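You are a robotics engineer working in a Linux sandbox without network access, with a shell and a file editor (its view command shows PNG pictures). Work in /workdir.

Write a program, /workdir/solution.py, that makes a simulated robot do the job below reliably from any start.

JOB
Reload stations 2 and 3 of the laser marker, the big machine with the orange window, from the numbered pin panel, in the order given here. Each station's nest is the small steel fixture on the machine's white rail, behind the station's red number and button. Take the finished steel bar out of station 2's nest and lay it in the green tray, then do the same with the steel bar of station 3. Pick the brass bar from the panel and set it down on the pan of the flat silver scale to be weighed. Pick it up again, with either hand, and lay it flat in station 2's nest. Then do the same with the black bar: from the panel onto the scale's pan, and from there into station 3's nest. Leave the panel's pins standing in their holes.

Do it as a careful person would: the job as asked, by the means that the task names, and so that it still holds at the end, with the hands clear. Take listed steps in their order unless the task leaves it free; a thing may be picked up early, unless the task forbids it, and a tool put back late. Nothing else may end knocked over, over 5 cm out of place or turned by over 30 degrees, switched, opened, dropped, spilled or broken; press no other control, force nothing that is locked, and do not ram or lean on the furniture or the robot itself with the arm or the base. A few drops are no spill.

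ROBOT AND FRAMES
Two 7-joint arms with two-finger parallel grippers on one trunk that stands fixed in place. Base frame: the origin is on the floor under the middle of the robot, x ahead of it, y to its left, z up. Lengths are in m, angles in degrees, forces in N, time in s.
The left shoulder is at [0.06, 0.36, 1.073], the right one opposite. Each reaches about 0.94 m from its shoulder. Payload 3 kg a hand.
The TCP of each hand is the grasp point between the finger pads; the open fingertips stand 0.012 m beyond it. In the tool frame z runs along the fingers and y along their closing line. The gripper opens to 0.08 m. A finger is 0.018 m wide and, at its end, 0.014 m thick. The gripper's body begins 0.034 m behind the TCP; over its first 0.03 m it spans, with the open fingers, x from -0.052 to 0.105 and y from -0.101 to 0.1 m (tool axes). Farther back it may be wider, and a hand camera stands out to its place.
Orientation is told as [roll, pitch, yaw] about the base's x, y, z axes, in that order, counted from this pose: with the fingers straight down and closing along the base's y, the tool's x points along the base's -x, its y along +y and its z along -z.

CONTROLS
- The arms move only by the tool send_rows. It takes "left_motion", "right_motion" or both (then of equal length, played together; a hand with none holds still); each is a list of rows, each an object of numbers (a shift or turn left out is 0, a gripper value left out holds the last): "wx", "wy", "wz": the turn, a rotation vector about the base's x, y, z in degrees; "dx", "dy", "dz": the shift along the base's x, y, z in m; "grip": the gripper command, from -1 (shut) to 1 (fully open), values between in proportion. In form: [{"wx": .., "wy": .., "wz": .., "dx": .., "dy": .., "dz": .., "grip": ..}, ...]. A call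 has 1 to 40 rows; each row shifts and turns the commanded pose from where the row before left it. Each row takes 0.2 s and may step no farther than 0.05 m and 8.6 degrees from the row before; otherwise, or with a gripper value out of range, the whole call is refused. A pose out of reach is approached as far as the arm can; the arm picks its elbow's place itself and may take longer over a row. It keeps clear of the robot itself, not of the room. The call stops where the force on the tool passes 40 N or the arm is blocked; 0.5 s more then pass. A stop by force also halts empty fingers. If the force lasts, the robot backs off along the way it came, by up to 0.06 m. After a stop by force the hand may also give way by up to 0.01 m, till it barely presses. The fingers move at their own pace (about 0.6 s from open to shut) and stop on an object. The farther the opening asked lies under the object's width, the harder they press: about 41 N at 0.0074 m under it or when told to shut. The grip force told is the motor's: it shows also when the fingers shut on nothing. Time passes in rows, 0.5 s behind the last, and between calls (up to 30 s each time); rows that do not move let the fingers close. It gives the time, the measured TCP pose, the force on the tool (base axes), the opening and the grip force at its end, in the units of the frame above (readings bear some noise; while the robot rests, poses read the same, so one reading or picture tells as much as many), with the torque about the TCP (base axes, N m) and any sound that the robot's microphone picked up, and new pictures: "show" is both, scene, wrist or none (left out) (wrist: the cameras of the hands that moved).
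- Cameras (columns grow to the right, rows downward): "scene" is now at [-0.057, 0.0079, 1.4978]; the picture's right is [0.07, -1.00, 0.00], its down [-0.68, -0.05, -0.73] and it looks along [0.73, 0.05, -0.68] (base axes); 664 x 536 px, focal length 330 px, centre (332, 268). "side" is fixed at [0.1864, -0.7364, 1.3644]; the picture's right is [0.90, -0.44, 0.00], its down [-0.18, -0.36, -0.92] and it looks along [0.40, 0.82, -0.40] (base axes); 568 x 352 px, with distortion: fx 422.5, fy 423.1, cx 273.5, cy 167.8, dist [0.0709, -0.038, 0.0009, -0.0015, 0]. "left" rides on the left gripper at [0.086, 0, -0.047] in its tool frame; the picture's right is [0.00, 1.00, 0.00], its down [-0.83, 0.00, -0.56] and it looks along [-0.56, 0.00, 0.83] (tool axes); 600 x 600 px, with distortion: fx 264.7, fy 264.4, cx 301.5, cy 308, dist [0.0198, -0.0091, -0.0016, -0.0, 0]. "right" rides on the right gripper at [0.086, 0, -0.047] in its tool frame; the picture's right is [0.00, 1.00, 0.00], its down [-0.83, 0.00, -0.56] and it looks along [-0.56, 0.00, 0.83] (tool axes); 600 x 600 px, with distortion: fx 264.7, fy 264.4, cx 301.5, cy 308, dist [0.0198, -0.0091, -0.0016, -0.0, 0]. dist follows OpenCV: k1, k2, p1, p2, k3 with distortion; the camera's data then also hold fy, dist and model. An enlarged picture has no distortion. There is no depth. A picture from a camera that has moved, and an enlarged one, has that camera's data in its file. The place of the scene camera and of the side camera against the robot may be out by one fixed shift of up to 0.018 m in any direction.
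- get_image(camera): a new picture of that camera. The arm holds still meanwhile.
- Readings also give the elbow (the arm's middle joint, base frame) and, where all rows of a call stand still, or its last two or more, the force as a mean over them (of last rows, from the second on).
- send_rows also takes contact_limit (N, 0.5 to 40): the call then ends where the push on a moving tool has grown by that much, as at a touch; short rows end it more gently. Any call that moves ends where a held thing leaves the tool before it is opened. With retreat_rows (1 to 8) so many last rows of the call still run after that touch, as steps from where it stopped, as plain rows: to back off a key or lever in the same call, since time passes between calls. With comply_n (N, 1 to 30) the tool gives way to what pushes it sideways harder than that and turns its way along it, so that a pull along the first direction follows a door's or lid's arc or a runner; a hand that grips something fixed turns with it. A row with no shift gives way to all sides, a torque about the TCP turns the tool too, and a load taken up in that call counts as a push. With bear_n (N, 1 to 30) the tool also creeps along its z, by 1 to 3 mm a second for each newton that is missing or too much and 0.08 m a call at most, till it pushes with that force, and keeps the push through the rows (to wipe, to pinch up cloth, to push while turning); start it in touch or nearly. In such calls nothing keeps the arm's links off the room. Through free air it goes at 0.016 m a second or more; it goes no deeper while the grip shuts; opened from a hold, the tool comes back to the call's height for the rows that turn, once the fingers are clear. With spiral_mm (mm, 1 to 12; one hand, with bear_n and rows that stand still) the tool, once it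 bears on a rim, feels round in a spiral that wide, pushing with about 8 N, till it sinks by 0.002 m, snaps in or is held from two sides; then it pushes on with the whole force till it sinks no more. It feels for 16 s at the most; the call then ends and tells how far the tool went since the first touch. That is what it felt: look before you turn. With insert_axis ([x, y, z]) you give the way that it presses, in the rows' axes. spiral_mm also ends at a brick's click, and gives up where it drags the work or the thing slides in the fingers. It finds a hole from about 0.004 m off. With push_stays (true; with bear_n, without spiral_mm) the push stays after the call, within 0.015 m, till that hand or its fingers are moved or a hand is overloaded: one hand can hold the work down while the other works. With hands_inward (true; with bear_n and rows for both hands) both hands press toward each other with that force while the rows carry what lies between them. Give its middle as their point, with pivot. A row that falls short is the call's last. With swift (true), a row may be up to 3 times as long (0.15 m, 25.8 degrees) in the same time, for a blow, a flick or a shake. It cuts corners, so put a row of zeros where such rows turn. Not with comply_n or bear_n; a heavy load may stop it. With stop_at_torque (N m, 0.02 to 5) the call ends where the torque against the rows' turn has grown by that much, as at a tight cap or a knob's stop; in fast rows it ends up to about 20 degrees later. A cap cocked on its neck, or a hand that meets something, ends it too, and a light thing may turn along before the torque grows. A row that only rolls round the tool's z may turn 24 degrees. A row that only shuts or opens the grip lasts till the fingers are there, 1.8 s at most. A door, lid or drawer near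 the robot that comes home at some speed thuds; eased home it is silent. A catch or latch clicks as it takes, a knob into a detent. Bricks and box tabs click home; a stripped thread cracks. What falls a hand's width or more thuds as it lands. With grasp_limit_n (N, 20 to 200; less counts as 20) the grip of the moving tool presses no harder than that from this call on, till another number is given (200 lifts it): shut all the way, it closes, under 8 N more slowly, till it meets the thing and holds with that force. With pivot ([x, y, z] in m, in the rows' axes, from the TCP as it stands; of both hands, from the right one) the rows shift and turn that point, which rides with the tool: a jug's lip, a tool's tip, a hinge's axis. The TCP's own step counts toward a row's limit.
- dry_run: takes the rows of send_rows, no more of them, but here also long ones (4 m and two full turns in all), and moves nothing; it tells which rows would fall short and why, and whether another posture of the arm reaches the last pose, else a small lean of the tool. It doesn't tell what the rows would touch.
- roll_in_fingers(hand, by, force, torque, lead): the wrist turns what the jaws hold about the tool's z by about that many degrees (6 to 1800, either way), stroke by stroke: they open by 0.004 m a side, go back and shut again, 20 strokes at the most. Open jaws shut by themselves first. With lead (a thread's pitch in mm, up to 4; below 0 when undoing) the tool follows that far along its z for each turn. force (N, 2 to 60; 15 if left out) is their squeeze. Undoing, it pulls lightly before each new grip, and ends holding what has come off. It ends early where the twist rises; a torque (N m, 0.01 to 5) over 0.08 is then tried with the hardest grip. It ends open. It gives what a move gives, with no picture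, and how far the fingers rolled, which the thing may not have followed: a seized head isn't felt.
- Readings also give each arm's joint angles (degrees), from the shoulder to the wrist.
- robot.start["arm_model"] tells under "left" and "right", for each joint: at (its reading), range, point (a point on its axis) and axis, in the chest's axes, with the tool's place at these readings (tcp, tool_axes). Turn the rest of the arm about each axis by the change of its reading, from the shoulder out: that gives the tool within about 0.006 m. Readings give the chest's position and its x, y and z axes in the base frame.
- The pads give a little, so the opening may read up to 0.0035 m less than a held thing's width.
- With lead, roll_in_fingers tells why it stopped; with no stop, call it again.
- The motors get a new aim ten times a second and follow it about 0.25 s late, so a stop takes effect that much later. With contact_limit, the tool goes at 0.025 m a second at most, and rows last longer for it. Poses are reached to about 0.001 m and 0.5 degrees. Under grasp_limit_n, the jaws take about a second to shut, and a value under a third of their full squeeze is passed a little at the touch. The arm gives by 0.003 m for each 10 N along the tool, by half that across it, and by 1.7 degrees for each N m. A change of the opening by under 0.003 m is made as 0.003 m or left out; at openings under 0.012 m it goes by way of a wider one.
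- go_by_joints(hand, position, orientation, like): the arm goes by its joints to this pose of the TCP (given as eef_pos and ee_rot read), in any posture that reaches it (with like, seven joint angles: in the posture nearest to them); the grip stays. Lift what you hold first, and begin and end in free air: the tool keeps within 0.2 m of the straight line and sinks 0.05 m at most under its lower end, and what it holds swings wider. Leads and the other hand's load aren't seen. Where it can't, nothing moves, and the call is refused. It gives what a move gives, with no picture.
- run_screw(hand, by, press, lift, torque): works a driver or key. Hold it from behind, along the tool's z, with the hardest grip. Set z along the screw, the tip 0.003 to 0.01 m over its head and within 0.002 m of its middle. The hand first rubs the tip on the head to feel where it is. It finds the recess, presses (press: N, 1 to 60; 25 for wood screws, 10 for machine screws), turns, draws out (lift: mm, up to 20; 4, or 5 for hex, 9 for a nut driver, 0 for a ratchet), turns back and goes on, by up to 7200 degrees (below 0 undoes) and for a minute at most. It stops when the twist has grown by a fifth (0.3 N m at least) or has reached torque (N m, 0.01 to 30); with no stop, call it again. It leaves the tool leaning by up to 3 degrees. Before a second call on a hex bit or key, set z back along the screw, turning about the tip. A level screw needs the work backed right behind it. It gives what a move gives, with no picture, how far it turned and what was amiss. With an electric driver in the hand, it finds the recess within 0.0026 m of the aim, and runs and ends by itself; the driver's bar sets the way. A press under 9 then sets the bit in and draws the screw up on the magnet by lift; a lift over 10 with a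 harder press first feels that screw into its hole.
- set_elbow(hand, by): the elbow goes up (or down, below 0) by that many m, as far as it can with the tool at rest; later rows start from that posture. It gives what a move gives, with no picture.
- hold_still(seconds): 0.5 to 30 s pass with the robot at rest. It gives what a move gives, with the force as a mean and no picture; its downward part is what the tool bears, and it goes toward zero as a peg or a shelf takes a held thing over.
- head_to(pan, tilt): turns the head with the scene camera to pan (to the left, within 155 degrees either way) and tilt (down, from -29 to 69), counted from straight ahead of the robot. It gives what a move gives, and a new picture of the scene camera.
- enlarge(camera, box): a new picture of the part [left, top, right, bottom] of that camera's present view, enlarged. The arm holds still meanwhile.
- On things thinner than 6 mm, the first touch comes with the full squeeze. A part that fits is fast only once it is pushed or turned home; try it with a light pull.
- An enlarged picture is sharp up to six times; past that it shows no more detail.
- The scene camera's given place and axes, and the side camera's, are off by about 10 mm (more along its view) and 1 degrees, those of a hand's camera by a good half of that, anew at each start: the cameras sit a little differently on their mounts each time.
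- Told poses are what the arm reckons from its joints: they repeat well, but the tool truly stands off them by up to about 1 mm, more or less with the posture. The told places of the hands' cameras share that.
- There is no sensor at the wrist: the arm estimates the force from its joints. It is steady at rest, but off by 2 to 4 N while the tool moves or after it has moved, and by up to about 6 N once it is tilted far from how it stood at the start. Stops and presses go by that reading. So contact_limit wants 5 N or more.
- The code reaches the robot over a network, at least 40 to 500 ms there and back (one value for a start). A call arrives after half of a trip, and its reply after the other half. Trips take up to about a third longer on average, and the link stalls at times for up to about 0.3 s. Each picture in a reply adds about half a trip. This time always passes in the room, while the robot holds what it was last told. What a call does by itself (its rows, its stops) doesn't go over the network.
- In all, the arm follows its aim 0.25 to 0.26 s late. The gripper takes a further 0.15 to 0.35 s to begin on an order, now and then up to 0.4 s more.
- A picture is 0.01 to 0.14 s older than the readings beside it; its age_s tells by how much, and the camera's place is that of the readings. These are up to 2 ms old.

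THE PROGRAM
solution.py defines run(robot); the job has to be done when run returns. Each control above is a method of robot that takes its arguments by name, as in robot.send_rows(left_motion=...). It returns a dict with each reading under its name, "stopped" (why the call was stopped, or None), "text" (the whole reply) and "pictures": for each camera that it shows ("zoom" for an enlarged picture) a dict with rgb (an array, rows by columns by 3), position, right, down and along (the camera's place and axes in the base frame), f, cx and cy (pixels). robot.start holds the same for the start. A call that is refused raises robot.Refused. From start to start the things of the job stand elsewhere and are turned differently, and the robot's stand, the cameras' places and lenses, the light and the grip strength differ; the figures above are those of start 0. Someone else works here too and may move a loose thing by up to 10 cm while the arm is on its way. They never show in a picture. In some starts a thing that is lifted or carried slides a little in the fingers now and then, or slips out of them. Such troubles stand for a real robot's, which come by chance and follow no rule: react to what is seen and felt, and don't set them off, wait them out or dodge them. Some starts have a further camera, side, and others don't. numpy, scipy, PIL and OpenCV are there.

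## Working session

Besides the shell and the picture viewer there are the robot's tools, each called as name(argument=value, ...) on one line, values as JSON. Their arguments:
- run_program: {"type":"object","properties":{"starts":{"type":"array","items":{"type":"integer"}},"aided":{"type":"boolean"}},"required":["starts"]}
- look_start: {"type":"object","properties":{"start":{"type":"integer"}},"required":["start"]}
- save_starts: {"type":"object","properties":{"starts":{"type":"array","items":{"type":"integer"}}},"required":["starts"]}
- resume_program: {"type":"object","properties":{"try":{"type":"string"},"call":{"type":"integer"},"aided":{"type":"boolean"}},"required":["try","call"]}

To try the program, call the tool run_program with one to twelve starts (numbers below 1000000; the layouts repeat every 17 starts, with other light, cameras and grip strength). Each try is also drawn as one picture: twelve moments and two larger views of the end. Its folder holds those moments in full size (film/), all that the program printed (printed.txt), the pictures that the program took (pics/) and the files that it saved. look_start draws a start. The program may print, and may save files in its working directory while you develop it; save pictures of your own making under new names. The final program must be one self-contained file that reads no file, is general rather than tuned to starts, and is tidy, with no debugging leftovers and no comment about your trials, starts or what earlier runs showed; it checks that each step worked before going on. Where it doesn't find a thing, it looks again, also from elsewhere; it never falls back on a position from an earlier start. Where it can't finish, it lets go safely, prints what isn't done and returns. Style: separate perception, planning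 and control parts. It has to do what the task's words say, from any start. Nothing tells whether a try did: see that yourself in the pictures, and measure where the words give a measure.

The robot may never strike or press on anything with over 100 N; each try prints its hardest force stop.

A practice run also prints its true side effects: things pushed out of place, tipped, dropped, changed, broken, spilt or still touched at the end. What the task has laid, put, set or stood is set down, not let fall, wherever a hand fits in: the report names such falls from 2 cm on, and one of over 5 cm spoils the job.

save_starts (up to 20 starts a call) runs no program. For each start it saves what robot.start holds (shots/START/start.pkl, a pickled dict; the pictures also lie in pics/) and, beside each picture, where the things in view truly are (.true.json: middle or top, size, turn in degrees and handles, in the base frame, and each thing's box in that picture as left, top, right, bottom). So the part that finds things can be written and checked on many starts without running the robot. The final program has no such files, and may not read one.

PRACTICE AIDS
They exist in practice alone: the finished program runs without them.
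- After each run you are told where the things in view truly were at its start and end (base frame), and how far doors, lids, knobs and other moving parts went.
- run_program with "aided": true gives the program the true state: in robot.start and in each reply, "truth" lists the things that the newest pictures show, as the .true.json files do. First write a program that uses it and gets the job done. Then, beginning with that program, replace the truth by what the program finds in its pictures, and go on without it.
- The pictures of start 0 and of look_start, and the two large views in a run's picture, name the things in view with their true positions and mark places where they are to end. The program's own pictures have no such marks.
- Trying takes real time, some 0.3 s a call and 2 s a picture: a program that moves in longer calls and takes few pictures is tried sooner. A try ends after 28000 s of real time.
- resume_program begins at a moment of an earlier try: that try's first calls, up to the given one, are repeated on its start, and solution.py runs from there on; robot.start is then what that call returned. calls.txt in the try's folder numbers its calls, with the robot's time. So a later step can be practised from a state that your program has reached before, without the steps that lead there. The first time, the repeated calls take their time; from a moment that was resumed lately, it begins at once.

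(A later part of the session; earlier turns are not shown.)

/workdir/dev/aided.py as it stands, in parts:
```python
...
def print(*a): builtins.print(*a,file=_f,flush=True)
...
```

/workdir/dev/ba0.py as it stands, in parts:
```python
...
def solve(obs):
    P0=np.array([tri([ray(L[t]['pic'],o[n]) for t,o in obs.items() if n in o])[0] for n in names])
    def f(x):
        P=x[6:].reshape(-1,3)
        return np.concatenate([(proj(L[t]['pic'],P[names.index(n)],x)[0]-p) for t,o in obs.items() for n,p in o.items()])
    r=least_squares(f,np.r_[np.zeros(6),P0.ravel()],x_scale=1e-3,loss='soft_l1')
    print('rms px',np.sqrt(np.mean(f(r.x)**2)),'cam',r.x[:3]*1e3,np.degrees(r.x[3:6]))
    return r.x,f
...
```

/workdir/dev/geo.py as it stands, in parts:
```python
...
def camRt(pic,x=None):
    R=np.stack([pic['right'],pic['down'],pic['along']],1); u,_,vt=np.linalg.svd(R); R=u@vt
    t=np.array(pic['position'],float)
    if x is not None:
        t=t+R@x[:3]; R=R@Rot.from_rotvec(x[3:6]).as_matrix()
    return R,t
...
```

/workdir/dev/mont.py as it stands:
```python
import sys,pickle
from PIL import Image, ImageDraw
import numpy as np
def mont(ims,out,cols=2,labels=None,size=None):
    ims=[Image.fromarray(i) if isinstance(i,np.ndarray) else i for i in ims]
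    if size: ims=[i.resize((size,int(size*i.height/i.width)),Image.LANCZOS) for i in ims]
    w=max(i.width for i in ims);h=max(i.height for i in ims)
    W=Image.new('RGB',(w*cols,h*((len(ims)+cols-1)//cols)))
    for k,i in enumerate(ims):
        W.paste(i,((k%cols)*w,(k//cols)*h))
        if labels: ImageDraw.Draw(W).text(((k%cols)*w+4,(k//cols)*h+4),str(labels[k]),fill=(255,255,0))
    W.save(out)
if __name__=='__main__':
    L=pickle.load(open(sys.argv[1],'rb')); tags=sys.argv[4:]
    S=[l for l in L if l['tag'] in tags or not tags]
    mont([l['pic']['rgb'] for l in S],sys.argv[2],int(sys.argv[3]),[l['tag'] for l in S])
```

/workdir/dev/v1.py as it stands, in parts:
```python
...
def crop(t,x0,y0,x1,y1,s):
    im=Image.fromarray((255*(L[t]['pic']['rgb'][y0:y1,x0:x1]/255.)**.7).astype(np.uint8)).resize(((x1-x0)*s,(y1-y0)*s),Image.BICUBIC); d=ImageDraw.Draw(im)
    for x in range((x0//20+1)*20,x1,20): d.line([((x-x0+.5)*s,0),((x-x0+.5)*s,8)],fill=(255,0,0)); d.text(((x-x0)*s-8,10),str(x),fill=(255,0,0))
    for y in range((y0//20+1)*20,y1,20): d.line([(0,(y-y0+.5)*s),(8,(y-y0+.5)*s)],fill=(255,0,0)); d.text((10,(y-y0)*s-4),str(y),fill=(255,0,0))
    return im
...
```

run_program(starts=[0,3,6,9,11,12,13,14], aided=true)

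```text
start 0: the program ran to its end; ended at 31 s after 36 calls; force stops 0; side effects: none; picture: runs/009_start0/film.png
truly, at the start (base frame, m): steel bar middle [0.858, -0.231, 0.921], turned 135.0 degrees; done tray top [0.358, 0.052, 0.879], turned 135.0 degrees; steel bar middle [0.681, -0.408, 0.921], turned 135.0 degrees; brass bar middle [0.722, 0.318, 0.965], turned 135.0 degrees; parts scale pan top [0.537, 0.121, 0.894], turned -135.0 degrees; station two nest top [0.858, -0.231, 0.918], turned 135.0 degrees; black aluminium bar middle [0.672, 0.368, 0.965], turned 135.0 degrees; station three nest top [0.681, -0.408, 0.918], turned 135.0 degrees; locating pin middle [0.646, 0.357, 0.963], turned 135.0 degrees; locating pin middle [0.661, 0.342, 0.963], turned 135.0 degrees; locating pin middle [0.683, 0.394, 0.963], turned 135.0 degrees; locating pin middle [0.698, 0.379, 0.963], turned 135.0 degrees; locating pin middle [0.696, 0.307, 0.963], turned 135.0 degrees; locating pin middle [0.711, 0.292, 0.963], turned 135.0 degrees; locating pin middle [0.733, 0.344, 0.963], turned 135.0 degrees; locating pin middle [0.748, 0.329, 0.963], turned 135.0 degrees
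truly, at the end (base frame, m): steel bar middle [0.858, -0.231, 0.921], turned 135.0 degrees; done tray top [0.358, 0.052, 0.879], turned 135.0 degrees; steel bar middle [0.681, -0.408, 0.921], turned 135.0 degrees; brass bar middle [0.722, 0.318, 0.965], turned 135.0 degrees; parts scale pan top [0.537, 0.121, 0.894], turned -135.0 degrees; station two nest top [0.858, -0.231, 0.918], turned 135.0 degrees; black aluminium bar middle [0.672, 0.368, 0.965], turned 135.0 degrees; station three nest top [0.681, -0.408, 0.918], turned 135.0 degrees; locating pin middle [0.646, 0.357, 0.963], turned 135.0 degrees; locating pin middle [0.661, 0.342, 0.963], turned 135.0 degrees; locating pin middle [0.683, 0.394, 0.963], turned 135.0 degrees; locating pin middle [0.698, 0.379, 0.963], turned 135.0 degrees; parts scale middle [0.524, 0.134, 0.885], turned -135.0 degrees; marked-parts tray middle [0.358, 0.052, 0.881], turned 135.0 degrees; parts scale tare button middle [0.424, 0.156, 0.894], slid to -0.0 (shut 0.0, open 0.002); locating pin middle [0.696, 0.307, 0.963], turned 135.0 degrees
truly, parts that move: parts scale tare button slides from 0 (shut) to 2 (open) mm: -0 at the start, -0 to -0 on the way, -0 at the end; station three button flap turns from 0 (shut) to 115 (open) degrees: -0 at the start, -0 to -0 on the way, -0 at the end; station three start button slides from 0 (shut) to 4 (open) mm: -0 at the start, -0 to -0 on the way, -0 at the end; station three upper jaw slides from 0 (shut) to 4 (open) mm: -0 at the start, -0 to -0 on the way, -0 at the end; station three lower jaw slides from 0 (shut) to 4 (open) mm: -0 at the start, -0 to -0 on the way, -0 at the end; station two button flap turns from 0 (shut) to 115 (open) degrees: -0 at the start, -0 to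 -0 on the way, -0 at the end; station two start button slides from 0 (shut) to 4 (open) mm: -0 at the start, -0 to -0 on the way, -0 at the end

start 3: the program ran to its end; ended at 24 s after 36 calls; force stops 0; side effects: none; picture: runs/009_start3/film.png
truly, at the start (base frame, m): steel bar middle [0.858, -0.16, 0.921], turned 135.0 degrees; done tray top [0.36, 0.121, 0.879], turned 135.0 degrees; steel bar middle [0.681, -0.337, 0.921], turned 135.0 degrees; brass bar middle [0.722, 0.388, 0.965], turned 135.0 degrees; parts scale pan top [0.539, 0.19, 0.894], turned -135.0 degrees; station two nest top [0.858, -0.16, 0.918], turned 135.0 degrees; black aluminium bar middle [0.672, 0.439, 0.965], turned 135.0 degrees; station three nest top [0.681, -0.337, 0.918], turned 135.0 degrees; locating pin middle [0.646, 0.428, 0.963], turned 135.0 degrees; locating pin middle [0.661, 0.413, 0.963], turned 135.0 degrees; locating pin middle [0.696, 0.378, 0.963], turned 135.0 degrees; locating pin middle [0.683, 0.465, 0.963], turned 135.0 degrees; locating pin middle [0.698, 0.45, 0.963], turned 135.0 degrees; locating pin middle [0.711, 0.362, 0.963], turned 135.0 degrees; locating pin middle [0.733, 0.414, 0.963], turned 135.0 degrees; locating pin middle [0.748, 0.399, 0.963], turned 135.0 degrees
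truly, at the end (base frame, m): steel bar middle [0.858, -0.16, 0.921], turned 135.0 degrees; done tray top [0.36, 0.121, 0.879], turned 135.0 degrees; steel bar middle [0.681, -0.337, 0.921], turned 135.0 degrees; brass bar middle [0.722, 0.388, 0.965], turned 135.0 degrees; parts scale pan top [0.539, 0.19, 0.894], turned -135.0 degrees; station two nest top [0.858, -0.16, 0.918], turned 135.0 degrees; black aluminium bar middle [0.672, 0.439, 0.965], turned 135.0 degrees; station three nest top [0.681, -0.337, 0.918], turned 135.0 degrees; locating pin middle [0.646, 0.428, 0.963], turned 135.0 degrees; locating pin middle [0.661, 0.413, 0.963], turned 135.0 degrees; locating pin middle [0.683, 0.465, 0.963], turned 135.0 degrees; locating pin middle [0.698, 0.45, 0.963], turned 135.0 degrees; locating pin middle [0.696, 0.378, 0.963], turned 135.0 degrees; locating pin middle [0.711, 0.362, 0.963], turned 135.0 degrees; locating pin middle [0.733, 0.414, 0.963], turned 135.0 degrees; parts scale tare button middle [0.426, 0.224, 0.894], slid to -0.0 (shut 0.0, open 0.002)
truly, parts that move: parts scale tare button slides from 0 (shut) to 2 (open) mm: -0 at the start, -0 to -0 on the way, -0 at the end; station three upper jaw slides from 0 (shut) to 4 (open) mm: -0 at the start, -0 to -0 on the way, -0 at the end; station three button flap turns from 0 (shut) to 115 (open) degrees: -0 at the start, -0 to -0 on the way, -0 at the end; station three start button slides from 0 (shut) to 4 (open) mm: -0 at the start, -0 to -0 on the way, -0 at the end; station three lower jaw slides from 0 (shut) to 4 (open) mm: -0 at the start, -0 to -0 on the way, -0 at the end; station two button flap turns from 0 (shut) to 115 (open) degrees: -0 at the start, -0 to -0 on the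 way, -0 at the end; station two start button slides from 0 (shut) to 4 (open) mm: -0 at the start, -0 to -0 on the way, -0 at the end

start 6: the program ran to its end; ended at 32 s after 36 calls; force stops 0; side effects: none; picture: runs/009_start6/film.png
truly, at the start (base frame, m): steel bar middle [0.823, -0.196, 0.921], turned 135.0 degrees; done tray top [0.324, 0.086, 0.879], turned 135.0 degrees; steel bar middle [0.646, -0.372, 0.921], turned 135.0 degrees; brass bar middle [0.687, 0.353, 0.965], turned 135.0 degrees; parts scale pan top [0.503, 0.155, 0.894], turned -135.0 degrees; station two nest top [0.823, -0.196, 0.918], turned 135.0 degrees; black aluminium bar middle [0.636, 0.404, 0.965], turned 135.0 degrees; station three nest top [0.646, -0.372, 0.918], turned 135.0 degrees; station three button flap middle [0.577, -0.317, 0.893], turned to -0.0 degrees (shut 0.0, open 115.0); station three start button middle [0.583, -0.322, 0.891], slid to -0.0 (shut 0.0, open 0.004); locating pin middle [0.661, 0.342, 0.963], turned 135.0 degrees; locating pin middle [0.625, 0.378, 0.963], turned 135.0 degrees; locating pin middle [0.676, 0.327, 0.963], turned 135.0 degrees; locating pin middle [0.61, 0.393, 0.963], turned 135.0 degrees; station two button flap middle [0.754, -0.14, 0.893], turned to -0.0 degrees (shut 0.0, open 115.0); locating pin middle [0.711, 0.292, 0.963], turned 135.0 degrees
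truly, at the end (base frame, m): steel bar middle [0.823, -0.196, 0.921], turned 135.0 degrees; done tray top [0.324, 0.086, 0.879], turned 135.0 degrees; steel bar middle [0.646, -0.372, 0.921], turned 135.0 degrees; brass bar middle [0.687, 0.353, 0.965], turned 135.0 degrees; parts scale pan top [0.503, 0.155, 0.894], turned -135.0 degrees; station two nest top [0.823, -0.196, 0.918], turned 135.0 degrees; black aluminium bar middle [0.636, 0.404, 0.965], turned 135.0 degrees; station three nest top [0.646, -0.372, 0.918], turned 135.0 degrees; locating pin middle [0.61, 0.393, 0.963], turned 135.0 degrees; locating pin middle [0.625, 0.378, 0.963], turned 135.0 degrees; locating pin middle [0.647, 0.43, 0.963], turned 135.0 degrees; locating pin middle [0.662, 0.415, 0.963], turned 135.0 degrees; locating pin middle [0.661, 0.342, 0.963], turned 135.0 degrees; locating pin middle [0.676, 0.327, 0.963], turned 135.0 degrees; locating pin middle [0.698, 0.379, 0.963], turned 135.0 degrees; locating pin middle [0.713, 0.364, 0.963], turned 135.0 degrees
truly, parts that move: station three button flap turns from 0 (shut) to 115 (open) degrees: -0 at the start, -0 to -0 on the way, -0 at the end; station three start button slides from 0 (shut) to 4 (open) mm: -0 at the start, -0 to -0 on the way, -0 at the end; station two button flap turns from 0 (shut) to 115 (open) degrees: -0 at the start, -0 to -0 on the way, -0 at the end; parts scale tare button slides from 0 (shut) to 2 (open) mm: -0 at the start, -0 to -0 on the way, -0 at the end; station three upper jaw slides from 0 (shut) to 4 (open) mm: -0 at the start, -0 to -0 on the way, -0 at the end; station three lower jaw slides from 0 (shut) to 4 (open) mm: -0 at the start, -0 to -0 on the way, -0 at the end; station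 two start button slides from 0 (shut) to 4 (open) mm: -0 at the start, -0 to -0 on the way, -0 at the end

start 9: the program ran to its end; ended at 27 s after 36 calls; force stops 0; side effects: none; picture: runs/009_start9/film.png
truly, at the start (base frame, m): steel bar middle [0.858, -0.231, 0.921], turned 135.0 degrees; done tray top [0.371, 0.038, 0.879], turned 135.0 degrees; steel bar middle [0.681, -0.408, 0.921], turned 135.0 degrees; brass bar middle [0.722, 0.318, 0.965], turned 135.0 degrees; parts scale pan top [0.551, 0.107, 0.894], turned -135.0 degrees; station two nest top [0.858, -0.231, 0.918], turned 135.0 degrees; black aluminium bar middle [0.672, 0.368, 0.965], turned 135.0 degrees; station three nest top [0.681, -0.408, 0.918], turned 135.0 degrees; locating pin middle [0.646, 0.357, 0.963], turned 135.0 degrees; locating pin middle [0.661, 0.342, 0.963], turned 135.0 degrees; locating pin middle [0.696, 0.307, 0.963], turned 135.0 degrees; locating pin middle [0.711, 0.292, 0.963], turned 135.0 degrees; locating pin middle [0.747, 0.256, 0.963], turned 135.0 degrees; station three button flap middle [0.613, -0.353, 0.893], turned to -0.0 degrees (shut 0.0, open 115.0); parts scale tare button middle [0.438, 0.142, 0.894], slid to -0.0 (shut 0.0, open 0.002); locating pin middle [0.683, 0.394, 0.963], turned 135.0 degrees
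truly, at the end (base frame, m): steel bar middle [0.858, -0.231, 0.921], turned 135.0 degrees; done tray top [0.371, 0.038, 0.879], turned 135.0 degrees; steel bar middle [0.681, -0.408, 0.921], turned 135.0 degrees; brass bar middle [0.722, 0.318, 0.965], turned 135.0 degrees; parts scale pan top [0.551, 0.107, 0.894], turned -135.0 degrees; station two nest top [0.858, -0.231, 0.918], turned 135.0 degrees; black aluminium bar middle [0.672, 0.368, 0.965], turned 135.0 degrees; station three nest top [0.681, -0.408, 0.918], turned 135.0 degrees; locating pin middle [0.646, 0.357, 0.963], turned 135.0 degrees; locating pin middle [0.661, 0.342, 0.963], turned 135.0 degrees; locating pin middle [0.683, 0.394, 0.963], turned 135.0 degrees; locating pin middle [0.698, 0.379, 0.963], turned 135.0 degrees; parts scale middle [0.538, 0.12, 0.885], turned -135.0 degrees; parts scale tare button middle [0.438, 0.142, 0.894], slid to -0.0 (shut 0.0, open 0.002); marked-parts tray middle [0.371, 0.038, 0.881], turned 135.0 degrees; locating pin middle [0.696, 0.307, 0.963], turned 135.0 degrees
truly, parts that move: station three button flap turns from 0 (shut) to 115 (open) degrees: -0 at the start, -0 to -0 on the way, -0 at the end; parts scale tare button slides from 0 (shut) to 2 (open) mm: -0 at the start, -0 to -0 on the way, -0 at the end; station three start button slides from 0 (shut) to 4 (open) mm: -0 at the start, -0 to -0 on the way, -0 at the end; station two button flap turns from 0 (shut) to 115 (open) degrees: -0 at the start, -0 to -0 on the way, -0 at the end; station three upper jaw slides from 0 (shut) to 4 (open) mm: -0 at the start, -0 to -0 on the way, -0 at the end; station three lower jaw slides from 0 (shut) to 4 (open) mm: -0 at the start, -0 to -0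 on the way, -0 at the end; station two start button slides from 0 (shut) to 4 (open) mm: -0 at the start, -0 to -0 on the way, -0 at the end

start 11: the program ran to its end; ended at 25 s after 36 calls; force stops 0; side effects: none; picture: runs/009_start11/film.png
truly, at the start (base frame, m): steel bar middle [0.823, -0.196, 0.921], turned 135.0 degrees; done tray top [0.419, -0.033, 0.879], turned 135.0 degrees; steel bar middle [0.646, -0.372, 0.921], turned 135.0 degrees; brass bar middle [0.687, 0.353, 0.965], turned 135.0 degrees; parts scale pan top [0.6, 0.038, 0.894], turned -134.0 degrees; station two nest top [0.823, -0.196, 0.918], turned 135.0 degrees; black aluminium bar middle [0.636, 0.404, 0.965], turned 135.0 degrees; station three nest top [0.646, -0.372, 0.918], turned 135.0 degrees; locating pin middle [0.676, 0.327, 0.963], turned 135.0 degrees; locating pin middle [0.661, 0.342, 0.963], turned 135.0 degrees; locating pin middle [0.711, 0.292, 0.963], turned 135.0 degrees; locating pin middle [0.625, 0.378, 0.963], turned 135.0 degrees; locating pin middle [0.727, 0.277, 0.963], turned 135.0 degrees; locating pin middle [0.61, 0.393, 0.963], turned 135.0 degrees; locating pin middle [0.713, 0.364, 0.963], turned 135.0 degrees; locating pin middle [0.698, 0.379, 0.963], turned 135.0 degrees
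truly, at the end (base frame, m): steel bar middle [0.823, -0.196, 0.921], turned 135.0 degrees; done tray top [0.419, -0.033, 0.879], turned 135.0 degrees; steel bar middle [0.646, -0.372, 0.921], turned 135.0 degrees; brass bar middle [0.687, 0.353, 0.965], turned 135.0 degrees; parts scale pan top [0.6, 0.038, 0.894], turned -134.0 degrees; station two nest top [0.823, -0.196, 0.918], turned 135.0 degrees; black aluminium bar middle [0.636, 0.404, 0.965], turned 135.0 degrees; station three nest top [0.646, -0.372, 0.918], turned 135.0 degrees; locating pin middle [0.61, 0.393, 0.963], turned 135.0 degrees; locating pin middle [0.625, 0.378, 0.963], turned 135.0 degrees; locating pin middle [0.647, 0.43, 0.963], turned 135.0 degrees; locating pin middle [0.662, 0.415, 0.963], turned 135.0 degrees; parts scale tare button middle [0.487, 0.07, 0.896], slid to -0.0 (shut 0.0, open 0.002); locating pin middle [0.661, 0.342, 0.963], turned 135.0 degrees; marked-parts tray middle [0.419, -0.033, 0.881], turned 135.0 degrees; parts scale middle [0.587, 0.05, 0.885], turned -134.0 degrees
truly, parts that move: parts scale tare button slides from 0 (shut) to 2 (open) mm: -0 at the start, -0 to -0 on the way, -0 at the end; station two button flap turns from 0 (shut) to 115 (open) degrees: -0 at the start, -0 to -0 on the way, -0 at the end; station two start button slides from 0 (shut) to 4 (open) mm: -0 at the start, -0 to -0 on the way, -0 at the end; station three upper jaw slides from 0 (shut) to 4 (open) mm: -0 at the start, -0 to -0 on the way, -0 at the end; station three button flap turns from 0 (shut) to 115 (open) degrees: -0 at the start, -0 to -0 on the way, -0 at the end; station three start button slides from 0 (shut) to 4 (open) mm: -0 at the start, -0 to -0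 on the way, -0 at the end; station three lower jaw slides from 0 (shut) to 4 (open) mm: -0 at the start, -0 to -0 on the way, -0 at the end

start 12: the program ran to its end; ended at 30 s after 36 calls; force stops 0; side effects: none; picture: runs/009_start12/film.png
truly, at the start (base frame, m): steel bar middle [0.858, -0.16, 0.921], turned 135.0 degrees; done tray top [0.375, 0.105, 0.88], turned 135.0 degrees; steel bar middle [0.681, -0.337, 0.921], turned 135.0 degrees; brass bar middle [0.722, 0.388, 0.965], turned 135.0 degrees; parts scale pan top [0.554, 0.174, 0.894], turned -135.0 degrees; station two nest top [0.858, -0.16, 0.918], turned 135.0 degrees; black aluminium bar middle [0.672, 0.439, 0.965], turned 135.0 degrees; station three nest top [0.681, -0.337, 0.918], turned 135.0 degrees; parts scale tare button middle [0.442, 0.209, 0.894], slid to -0.0 (shut 0.0, open 0.002); parts scale middle [0.542, 0.187, 0.885], turned -135.0 degrees; locating pin middle [0.646, 0.428, 0.963], turned 135.0 degrees; locating pin middle [0.661, 0.413, 0.963], turned 135.0 degrees; locating pin middle [0.696, 0.378, 0.963], turned 135.0 degrees; locating pin middle [0.711, 0.362, 0.963], turned 135.0 degrees; locating pin middle [0.747, 0.327, 0.963], turned 135.0 degrees; station three button flap middle [0.613, -0.282, 0.893], turned to -0.0 degrees (shut 0.0, open 115.0)
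truly, at the end (base frame, m): steel bar middle [0.858, -0.16, 0.921], turned 135.0 degrees; done tray top [0.375, 0.105, 0.88], turned 135.0 degrees; steel bar middle [0.681, -0.337, 0.921], turned 135.0 degrees; brass bar middle [0.722, 0.388, 0.965], turned 135.0 degrees; parts scale pan top [0.554, 0.174, 0.894], turned -135.0 degrees; station two nest top [0.858, -0.16, 0.918], turned 135.0 degrees; black aluminium bar middle [0.672, 0.439, 0.965], turned 135.0 degrees; station three nest top [0.681, -0.337, 0.918], turned 135.0 degrees; locating pin middle [0.646, 0.428, 0.963], turned 135.0 degrees; locating pin middle [0.661, 0.413, 0.963], turned 135.0 degrees; locating pin middle [0.683, 0.465, 0.963], turned 135.0 degrees; locating pin middle [0.698, 0.45, 0.963], turned 135.0 degrees; locating pin middle [0.696, 0.378, 0.963], turned 135.0 degrees; locating pin middle [0.711, 0.362, 0.963], turned 135.0 degrees; marked-parts tray middle [0.375, 0.105, 0.882], turned 135.0 degrees; locating pin middle [0.733, 0.415, 0.963], turned 135.0 degrees
truly, parts that move: parts scale tare button slides from 0 (shut) to 2 (open) mm: -0 at the start, -0 to -0 on the way, -0 at the end; station three button flap turns from 0 (shut) to 115 (open) degrees: -0 at the start, -0 to -0 on the way, -0 at the end; station three upper jaw slides from 0 (shut) to 4 (open) mm: -0 at the start, -0 to -0 on the way, -0 at the end; station three start button slides from 0 (shut) to 4 (open) mm: -0 at the start, -0 to -0 on the way, -0 at the end; station three lower jaw slides from 0 (shut) to 4 (open) mm: -0 at the start, -0 to -0 on the way, -0 at the end; station two button flap turns from 0 (shut) to 115 (open) degrees: -0 at the start, -0 to -0 on the way, -0 at the end;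 station two start button slides from 0 (shut) to 4 (open) mm: -0 at the start, -0 to -0 on the way, -0 at the end

start 13: the program ran to its end; ended at 30 s after 36 calls; force stops 0; side effects: none; picture: runs/009_start13/film.png
truly, at the start (base frame, m): steel bar middle [0.787, -0.16, 0.921], turned 135.0 degrees; done tray top [0.295, 0.115, 0.879], turned 135.0 degrees; steel bar middle [0.61, -0.337, 0.921], turned 135.0 degrees; brass bar middle [0.652, 0.388, 0.965], turned 135.0 degrees; parts scale pan top [0.474, 0.184, 0.894], turned -135.0 degrees; station two nest top [0.787, -0.16, 0.918], turned 135.0 degrees; black aluminium bar middle [0.601, 0.439, 0.965], turned 135.0 degrees; station three nest top [0.61, -0.337, 0.918], turned 135.0 degrees; locating pin middle [0.575, 0.428, 0.963], turned 135.0 degrees; locating pin middle [0.59, 0.413, 0.963], turned 135.0 degrees; locating pin middle [0.626, 0.378, 0.963], turned 135.0 degrees; locating pin middle [0.612, 0.465, 0.963], turned 135.0 degrees; locating pin middle [0.627, 0.45, 0.963], turned 135.0 degrees; locating pin middle [0.641, 0.362, 0.963], turned 135.0 degrees; locating pin middle [0.662, 0.414, 0.963], turned 135.0 degrees; locating pin middle [0.678, 0.399, 0.963], turned 135.0 degrees
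truly, at the end (base frame, m): steel bar middle [0.787, -0.16, 0.921], turned 135.0 degrees; done tray top [0.295, 0.115, 0.879], turned 135.0 degrees; steel bar middle [0.61, -0.337, 0.921], turned 135.0 degrees; brass bar middle [0.652, 0.388, 0.965], turned 135.0 degrees; parts scale pan top [0.474, 0.184, 0.894], turned -135.0 degrees; station two nest top [0.787, -0.16, 0.918], turned 135.0 degrees; black aluminium bar middle [0.601, 0.439, 0.965], turned 135.0 degrees; station three nest top [0.61, -0.337, 0.918], turned 135.0 degrees; locating pin middle [0.575, 0.428, 0.963], turned 135.0 degrees; locating pin middle [0.59, 0.413, 0.963], turned 135.0 degrees; locating pin middle [0.612, 0.465, 0.963], turned 135.0 degrees; locating pin middle [0.627, 0.45, 0.963], turned 135.0 degrees; locating pin middle [0.626, 0.378, 0.963], turned 135.0 degrees; locating pin middle [0.641, 0.362, 0.963], turned 135.0 degrees; locating pin middle [0.662, 0.414, 0.963], turned 135.0 degrees; locating pin middle [0.678, 0.399, 0.963], turned 135.0 degrees
truly, parts that move: parts scale tare button slides from 0 (shut) to 2 (open) mm: -0 at the start, -0 to -0 on the way, -0 at the end; station three upper jaw slides from 0 (shut) to 4 (open) mm: -0 at the start, -0 to -0 on the way, -0 at the end; station three lower jaw slides from 0 (shut) to 4 (open) mm: -0 at the start, -0 to -0 on the way, -0 at the end; station two button flap turns from 0 (shut) to 115 (open) degrees: -0 at the start, -0 to -0 on the way, -0 at the end

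start 14: the program ran to its end; ended at 37 s after 36 calls; force stops 0; side effects: none; picture: runs/009_start14/film.png
truly, at the start (base frame, m): steel bar middle [0.858, -0.231, 0.921], turned 135.0 degrees; done tray top [0.351, 0.059, 0.879], turned 135.0 degrees; steel bar middle [0.681, -0.408, 0.921], turned 135.0 degrees; brass bar middle [0.722, 0.318, 0.965], turned 135.0 degrees; parts scale pan top [0.53, 0.127, 0.894], turned -135.0 degrees; station two nest top [0.858, -0.231, 0.918], turned 135.0 degrees; black aluminium bar middle [0.672, 0.368, 0.965], turned 135.0 degrees; station three nest top [0.681, -0.408, 0.918], turned 135.0 degrees; locating pin middle [0.646, 0.357, 0.963], turned 135.0 degrees; locating pin middle [0.661, 0.342, 0.963], turned 135.0 degrees; locating pin middle [0.696, 0.307, 0.963], turned 135.0 degrees; locating pin middle [0.711, 0.292, 0.963], turned 135.0 degrees; locating pin middle [0.683, 0.394, 0.963], turned 135.0 degrees; locating pin middle [0.698, 0.379, 0.963], turned 135.0 degrees; locating pin middle [0.733, 0.344, 0.963], turned 135.0 degrees; locating pin middle [0.747, 0.256, 0.963], turned 135.0 degrees
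truly, at the end (base frame, m): steel bar middle [0.858, -0.231, 0.921], turned 135.0 degrees; done tray top [0.351, 0.059, 0.879], turned 135.0 degrees; steel bar middle [0.681, -0.408, 0.921], turned 135.0 degrees; brass bar middle [0.722, 0.318, 0.965], turned 135.0 degrees; parts scale pan top [0.53, 0.127, 0.894], turned -135.0 degrees; station two nest top [0.858, -0.231, 0.918], turned 135.0 degrees; black aluminium bar middle [0.672, 0.368, 0.965], turned 135.0 degrees; station three nest top [0.681, -0.408, 0.918], turned 135.0 degrees; locating pin middle [0.646, 0.357, 0.963], turned 135.0 degrees; locating pin middle [0.661, 0.342, 0.963], turned 135.0 degrees; locating pin middle [0.683, 0.394, 0.963], turned 135.0 degrees; locating pin middle [0.698, 0.379, 0.963], turned 135.0 degrees; parts scale middle [0.518, 0.14, 0.885], turned -135.0 degrees; marked-parts tray middle [0.351, 0.059, 0.881], turned 135.0 degrees; parts scale tare button middle [0.418, 0.162, 0.894], slid to -0.0 (shut 0.0, open 0.002); locating pin middle [0.696, 0.307, 0.963], turned 135.0 degrees
truly, parts that move: parts scale tare button slides from 0 (shut) to 2 (open) mm: -0 at the start, -0 to -0 on the way, -0 at the end; station three button flap turns from 0 (shut) to 115 (open) degrees: -0 at the start, -0 to -0 on the way, -0 at the end; station three start button slides from 0 (shut) to 4 (open) mm: -0 at the start, -0 to -0 on the way, -0 at the end; station three upper jaw slides from 0 (shut) to 4 (open) mm: -0 at the start, -0 to -0 on the way, -0 at the end; station three lower jaw slides from 0 (shut) to 4 (open) mm: -0 at the start, -0 to -0 on the way, -0 at the end; station two button flap turns from 0 (shut) to 115 (open) degrees: -0 at the start, -0 to -0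 on the way, -0 at the end; station two start button slides from 0 (shut) to 4 (open) mm: -0 at the start, -0 to -0 on the way, -0 at the end
```

```bash
cd /workdir; mkdir -p src; cat > src/a_head.py <<'E'
"""Reload stations 2 and 3 of the laser marker.

The finished steel bars go from the nests into the green tray. The brass bar
and the black bar go from the pin panel over the scale into the nests.

The file has these parts: geometry, the shapes of the things, perception,
planning, control and the job itself. Lengths are in m, angles in degrees, and
a pose is a 4 x 4 matrix in the base frame unless said otherwise.
"""
from dataclasses import dataclass
from functools import cached_property

import cv2
import numpy as np
from scipy.spatial import cKDTree
from scipy.spatial.transform import Rotation

# ----------------------------------------------------------------------------
# Geometry
# ----------------------------------------------------------------------------

MM = 0.001
UP = np.array([0.0, 0.0, 1.0])
FINGERS_DOWN = np.diag([-1.0, 1.0, -1.0])


def make_pose(position=(0, 0, 0), axes=np.eye(3)):
    pose = np.eye(4)
    pose[:3, :3], pose[:3, 3] = axes, position
    return pose


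def turn(x=0.0, y=0.0, z=0.0):
    """The rotation by these angles about x, y and z, in that order."""
    return Rotation.from_euler("xyz", [x, y, z], degrees=True).as_matrix()


def place_of(pose):
    return pose[:3, 3]


def heading_of(pose):
    """The direction of the pose's x axis, seen from above."""
    return float(np.degrees(np.arctan2(pose[1, 0], pose[0, 0])))


def inverse(pose):
    return make_pose(-pose[:3, :3].T @ pose[:3, 3], pose[:3, :3].T)


def transform(pose, points):
    return np.asarray(points) @ pose[:3, :3].T + pose[:3, 3]


def shifted(pose, shift):
    return make_pose(place_of(pose) + shift, pose[:3, :3])


def unit(vectors):
    return vectors / (np.linalg.norm(vectors, axis=-1, keepdims=True) + 1e-12)


def distance(a, b):
    return float(np.linalg.norm(np.subtract(a, b)))


def angle_between(a, b):
    """The angle of the rotation from one pose to another."""
    return float(np.degrees(Rotation.from_matrix(a[:3, :3] @ b[:3, :3].T).magnitude()))


class Outline:
    """Points along the edges of a thing, in its own frame.

    Each point has its edge's direction and the normals of the two faces that
    meet there. An edge shows when one of these faces is turned to the camera.
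    """

    def __init__(self, points, tangents, faces=None):
        self.points = np.asarray(points, float)
        self.tangents = unit(np.broadcast_to(tangents, self.points.shape).astype(float))
        faces = np.zeros((2, 3)) if faces is None else faces
        self.faces = np.broadcast_to(faces, (len(self.points), 2, 3))

    def __add__(self, other):
        return Outline(np.vstack([self.points, other.points]),
                       np.vstack([self.tangents, other.tangents]),
                       np.vstack([self.faces, other.faces]))

    def moved(self, pose):
        axes = pose[:3, :3].T
        return Outline(transform(pose, self.points), self.tangents @ axes, self.faces @ axes)

    def part(self, keep):
        return Outline(self.points[keep], self.tangents[keep], self.faces[keep])


def joined(outlines):
    first, *others = outlines
    return sum(others, first)


def line(start, end, step, faces=None):
    """A straight edge, given in mm."""
    start, end = np.array(start, float), np.array(end, float)
    count = max(2, round(distance(start, end) / step))
    shares = (np.arange(count)[:, None] + 0.5) / count
    return Outline((start + shares * (end - start)) * MM, end - start, faces)


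def arc(centre, radius, step, first=0, last=360):
    """A level circle or a part of it, given in mm."""
    count = max(3, round(np.radians(last - first) * radius / step))
    angles = np.radians(first + (last - first) * (np.arange(count) + 0.5) / count)
    cos, sin, zero = np.cos(angles), np.sin(angles), np.zeros(count)
    return Outline((centre + radius * np.c_[cos, sin, zero]) * MM, np.c_[-sin, cos, zero])


def rectangle(centre, length, width, step, radius=0):
    """A level rectangle, given in mm, with corners of this radius."""
    parts = []
    for side, (a, b) in enumerate(2 * [(length / 2, width / 2), (width / 2, length / 2)]):
        edge = line((a, radius - b, 0), (a, b - radius, 0), step)
        if radius:
            edge += arc(np.array([a - radius, b - radius, 0]), radius, step, 0, 90)
        parts.append(edge.moved(make_pose(np.multiply(centre, MM), turn(z=90 * side))))
    return joined(parts)


def box(size, step):
    """The twelve edges of a box about the origin, given in mm."""
    axes, parts = np.eye(3), []
    for along in range(3):
        for a in (axes[along - 1], -axes[along - 1]):
            for b in (axes[along - 2], -axes[along - 2]):
                ends = [(a + b + sign * axes[along]) * size / 2 for sign in (-1, 1)]
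                parts.append(line(*ends, step[along], np.array([a, b])))
    return joined(parts)


E
cat > src/c_view.py <<'E'
# ----------------------------------------------------------------------------
# Perception: pictures and the fitting of outlines
# ----------------------------------------------------------------------------

def edge_tensor(image, blur):
    """The colour gradient as a complex picture: squared strength, doubled angle."""
    smooth = cv2.GaussianBlur(image.astype(np.float32), (0, 0), blur)
    across = cv2.Sobel(smooth, cv2.CV_32F, 1, 0, scale=0.125)
    down = cv2.Sobel(smooth, cv2.CV_32F, 0, 1, scale=0.125)
    return ((across + 1j * down) ** 2).mean(axis=2)


def sample(image, pixels):
    pixels = pixels.astype(np.float32)
    return cv2.remap(image, pixels[..., 0], pixels[..., 1], cv2.INTER_LINEAR,
                     borderMode=cv2.BORDER_REPLICATE)


def camera_pose(picture):
    axes = np.stack([picture["right"], picture["down"], picture["along"]], axis=1)
    return make_pose(picture["position"], Rotation.from_matrix(axes).as_matrix())


class View:
    """A picture without distortion, its camera's pose and what the hand hides."""

    def __init__(self, picture, pose):
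        self.rgb = np.asarray(picture["rgb"], np.uint8)
        self.pose = pose
        self.focal = picture["f"]
        self.centre = np.array([picture["cx"], picture["cy"]]) - 0.5
        self.size = np.array(self.rgb.shape[1::-1])
        self.hidden = np.zeros(self.rgb.shape[:2], np.uint8)

    def project(self, points):
        local = (points - place_of(self.pose)) @ self.pose[:3, :3]
        return self.centre + self.focal * local[..., :2] / np.maximum(local[..., 2:], 1e-3)

    def ray(self, pixel):
        return unit(self.pose[:3, :3] @ np.append((pixel - self.centre) / self.focal, 1))

    def at_height(self, pixel, height):
        origin, ray = place_of(self.pose), self.ray(pixel)
        return origin + ray * (height - origin[2]) / min(ray[2], -1e-3)

    def pixel_size(self, point):
        """The length that one pixel spans at this point."""
        return max((point - place_of(self.pose)) @ self.pose[:3, 2], 0.02) / self.focal

    def hide(self, corners):
        hull = cv2.convexHull(np.clip(self.project(corners), -9999, 9999).astype(np.int32))
        cv2.fillConvexPoly(self.hidden, hull, 1)

    def shows(self, pixels):
        inside = ((pixels > 3) & (pixels < self.size - 4)).all(axis=-1)
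        columns, rows = np.moveaxis(np.clip(pixels, 0, self.size - 1).astype(int), -1, 0)
        return inside & (self.hidden[rows, columns] == 0)

    def colours(self, points):
        """The colours at those of the points that show."""
        pixels = self.project(points)
        return sample(self.rgb, pixels[None])[0][self.shows(pixels)].astype(float)

    @cached_property
    def edges(self):
        """Places and normals of the edge points, to a fraction of a pixel."""
        tensor = edge_tensor(self.rgb, 1.0)
        strength = np.sqrt(np.abs(tensor))
        angle = np.angle(tensor) / 2
        normals = np.dstack([np.cos(angle), np.sin(angle)])
        grid = np.dstack(np.meshgrid(np.arange(self.size[0]), np.arange(self.size[1])))
        before, behind = sample(strength, grid - normals), sample(strength, grid + normals)
        noise = np.percentile(strength, 25)
        keep = (strength >= before) & (strength > behind) & (strength > max(1.0, 5 * noise))
        before, peak, behind = before[keep], strength[keep], behind[keep]
        offset = 0.5 * (behind - before) / (2 * peak - before - behind + 1e-6)
        return grid[keep] + offset[:, None] * normals[keep], normals[keep]

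    @cached_property
    def edge_tree(self):
        return cKDTree(self.edge_keys(*self.edges))

    @staticmethod
    def edge_keys(pixels, normals):
        x, y = normals.T
        return np.c_[pixels, 6 * (x * x - y * y), 12 * x * y]

    def match(self, outline):
        """For the outline's points that show: index, normal and the way to the nearest like edge."""
        towards = place_of(self.pose) - outline.points
        facing = (np.einsum("nfk,nk->nf", outline.faces, towards) >= 0).any(axis=1)
        pixels = self.project(outline.points)
        index = np.flatnonzero(facing & self.shows(pixels))
        pixels = pixels[index]
        along = unit(self.project(outline.points[index] + 1e-4 * outline.tangents[index]) - pixels)
        normals = np.c_[-along[:, 1], along[:, 0]]
        places, edge_normals = self.edges
        if not len(places):
            return index, normals, np.full(len(index), 99.0)
        nearest = self.edge_tree.query(self.edge_keys(pixels, normals))[1]
        gap = places[nearest] - pixels
        alike = np.abs((edge_normals[nearest] * normals).sum(axis=1)) > 0.92
        across = (gap * normals).sum(axis=1)
        beside = np.abs((gap * along).sum(axis=1)) < 2 + np.abs(across)
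        return index, normals, np.where(alike & beside, across, 99.0)


@dataclass
class Fit:
    """A pose and the share of the outline in sight that lies on edges of the pictures."""
    pose: np.ndarray
    support: float
    seen: int


ANY_WAY = np.ones(6, bool)
LEVEL = np.array([1, 1, 1, 0, 0, 1], bool)
IN_PLANE = np.array([1, 1, 0, 0, 0, 1], bool)
SHIFT_ONLY = np.array([1, 1, 1, 0, 0, 0], bool)
BETWEEN_PADS = np.array([1, 0, 1, 0, 1, 0], bool)


def stepped(pose, step):
    """The pose after a shift and a turn in its own frame."""
    return pose @ make_pose(step[:3], Rotation.from_rotvec(step[3:]).as_matrix())


def fit_outline(pairs, pose, free=LEVEL, reach=4.0):
    """Moves the pose until the outline of each (view, outline) pair lies on the view's edges."""
    damping = np.diag(np.array([4e5, 4e5, 4e5, 400, 400, 400])[free])
    for tolerance in [*np.geomspace(reach, 0.8, 9), 0.7, 0.7, 0.7]:
        normal_matrix, right_side = damping.copy(), np.zeros(free.sum())
        for view, outline in pairs:
            index, normals, gaps = view.match(outline.moved(pose))
            points = outline.points[index]
            pixels = view.project(transform(pose, points))
            slopes = np.stack([
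                ((view.project(transform(stepped(pose, 1e-5 * way), points)) - pixels) * normals).sum(axis=1)
                for way in np.eye(6)[free]], axis=1) / 1e-5
            weights = np.clip(1 - (gaps / (2.5 * tolerance)) ** 2, 0, 1) ** 2
            normal_matrix += slopes.T @ (weights[:, None] * slopes)
            right_side += slopes.T @ (weights * gaps)
        step = np.zeros(6)
        step[free] = np.linalg.solve(normal_matrix, right_side)
        pose = stepped(pose, step)
    return rate_outline(pairs, pose)


def rate_outline(pairs, pose, tolerance=1.2):
    gaps = np.concatenate([view.match(outline.moved(pose))[2] for view, outline in pairs])
    support = np.exp(-0.5 * (gaps / tolerance) ** 2).sum() / max(len(gaps), 1)
    return Fit(pose, float(support), len(gaps))


E
cat > dev/lib.py <<'E'
import glob,pickle,sys
import numpy as np, cv2
from PIL import Image
for _f in sorted(glob.glob('/workdir/src/[a-y]_*.py')): exec(compile(open(_f).read(),_f,'exec'))
from mont import mont
np.set_printoptions(precision=2,suppress=True,linewidth=170)
U=np.array([1,1,0])/2**.5; V=np.array([-1,1,0])/2**.5; M=np.stack([U,V,UP],1)
def load(r):
    return {l['tag']:l for l in pickle.load(open(glob.glob(f'/workdir/runs/{r}/log.pkl')[-1],'rb'))}
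def tool_of(l): return make_pose(l['p'],l['R'])
def draw(view,outlines,scale=1,crop=None):
    im=cv2.resize(view.rgb,None,fx=scale,fy=scale,interpolation=cv2.INTER_CUBIC)
    for o in outlines:
        idx,n,g=view.match(o); px=(view.project(o.points[idx])+.5)*scale-.5
        for p,e in zip(px,g):
            cv2.circle(im,(int(p[0]*16),int(p[1]*16)),16,(0,255,0) if abs(e)<1.2 else (255,0,255),-1,cv2.LINE_AA,4)
    if crop: im=im[crop[1]*scale:crop[3]*scale,crop[0]*scale:crop[2]*scale]
    return im
def six(p): return np.r_[p[:3,3]*1e3,Rotation.from_matrix(p[:3,:3]).as_rotvec(degrees=True)]
E
cat > dev/t1.py <<'E'
from lib import *
L=load('009_start0')
for t in L: print(t,L[t]['open'],L[t]['pic']['f'],L[t]['pic']['cx'],L[t]['pic']['cy'],'dist' in L[t]['pic'])
mont([L['right_g%d'%g]['pic']['rgb'] for g in (80,52,24,8)],'/tmp/a.png',2,size=900)
E
python3 dev/t1.py
```

```text
start_scene 0.08 330.2 332.0 268.0 False
start_right 0.08 264.7 301.5 308.0 True
start_left 0.08 264.7 301.5 308.0 True
start_side 0.08 422.5 273.5 167.8 True
right_g80 0.08 345.3 301.9 217.3 False
right_g52 0.052 418.2 302.3 138.6 False
right_g24 0.024 530.6 302.9 15.9 False
right_g8 0.008 612.8 303.3 -74.2 False
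left_g80 0.08 345.3 301.9 217.3 False
left_g52 0.052 418.2 302.3 138.6 False
left_g24 0.024 530.6 302.9 15.9 False
left_g8 0.008 612.8 303.3 -74.2 False
left_scan0 0.024 261.3 301.5 305.4 False
left_panel 0.024 613.2 383.5 74.1 False
left_scan1 0.024 261.3 301.5 305.4 False
left_scale 0.024 725.8 472.6 462.3 False
right_scan0 0.024 261.3 301.5 305.4 False
right_disc2_0 0.024 1593.1 -343.4 -312.7 False
right_disc3_0 0.024 1587.8 296.9 287.8 False
right_scan1 0.024 261.3 301.5 305.4 False
right_disc2_1 0.024 1589.1 302.9 -60.4 False
right_disc3_1 0.024 1594.4 1086.6 622.7 False
right_scan2 0.024 261.3 301.5 305.4 False
right_scale 0.024 723.7 71.0 293.8 False
right_tray 0.024 725.6 187.2 670.5 False
scenez 0.024 505.1 156.1 326.1 False
```

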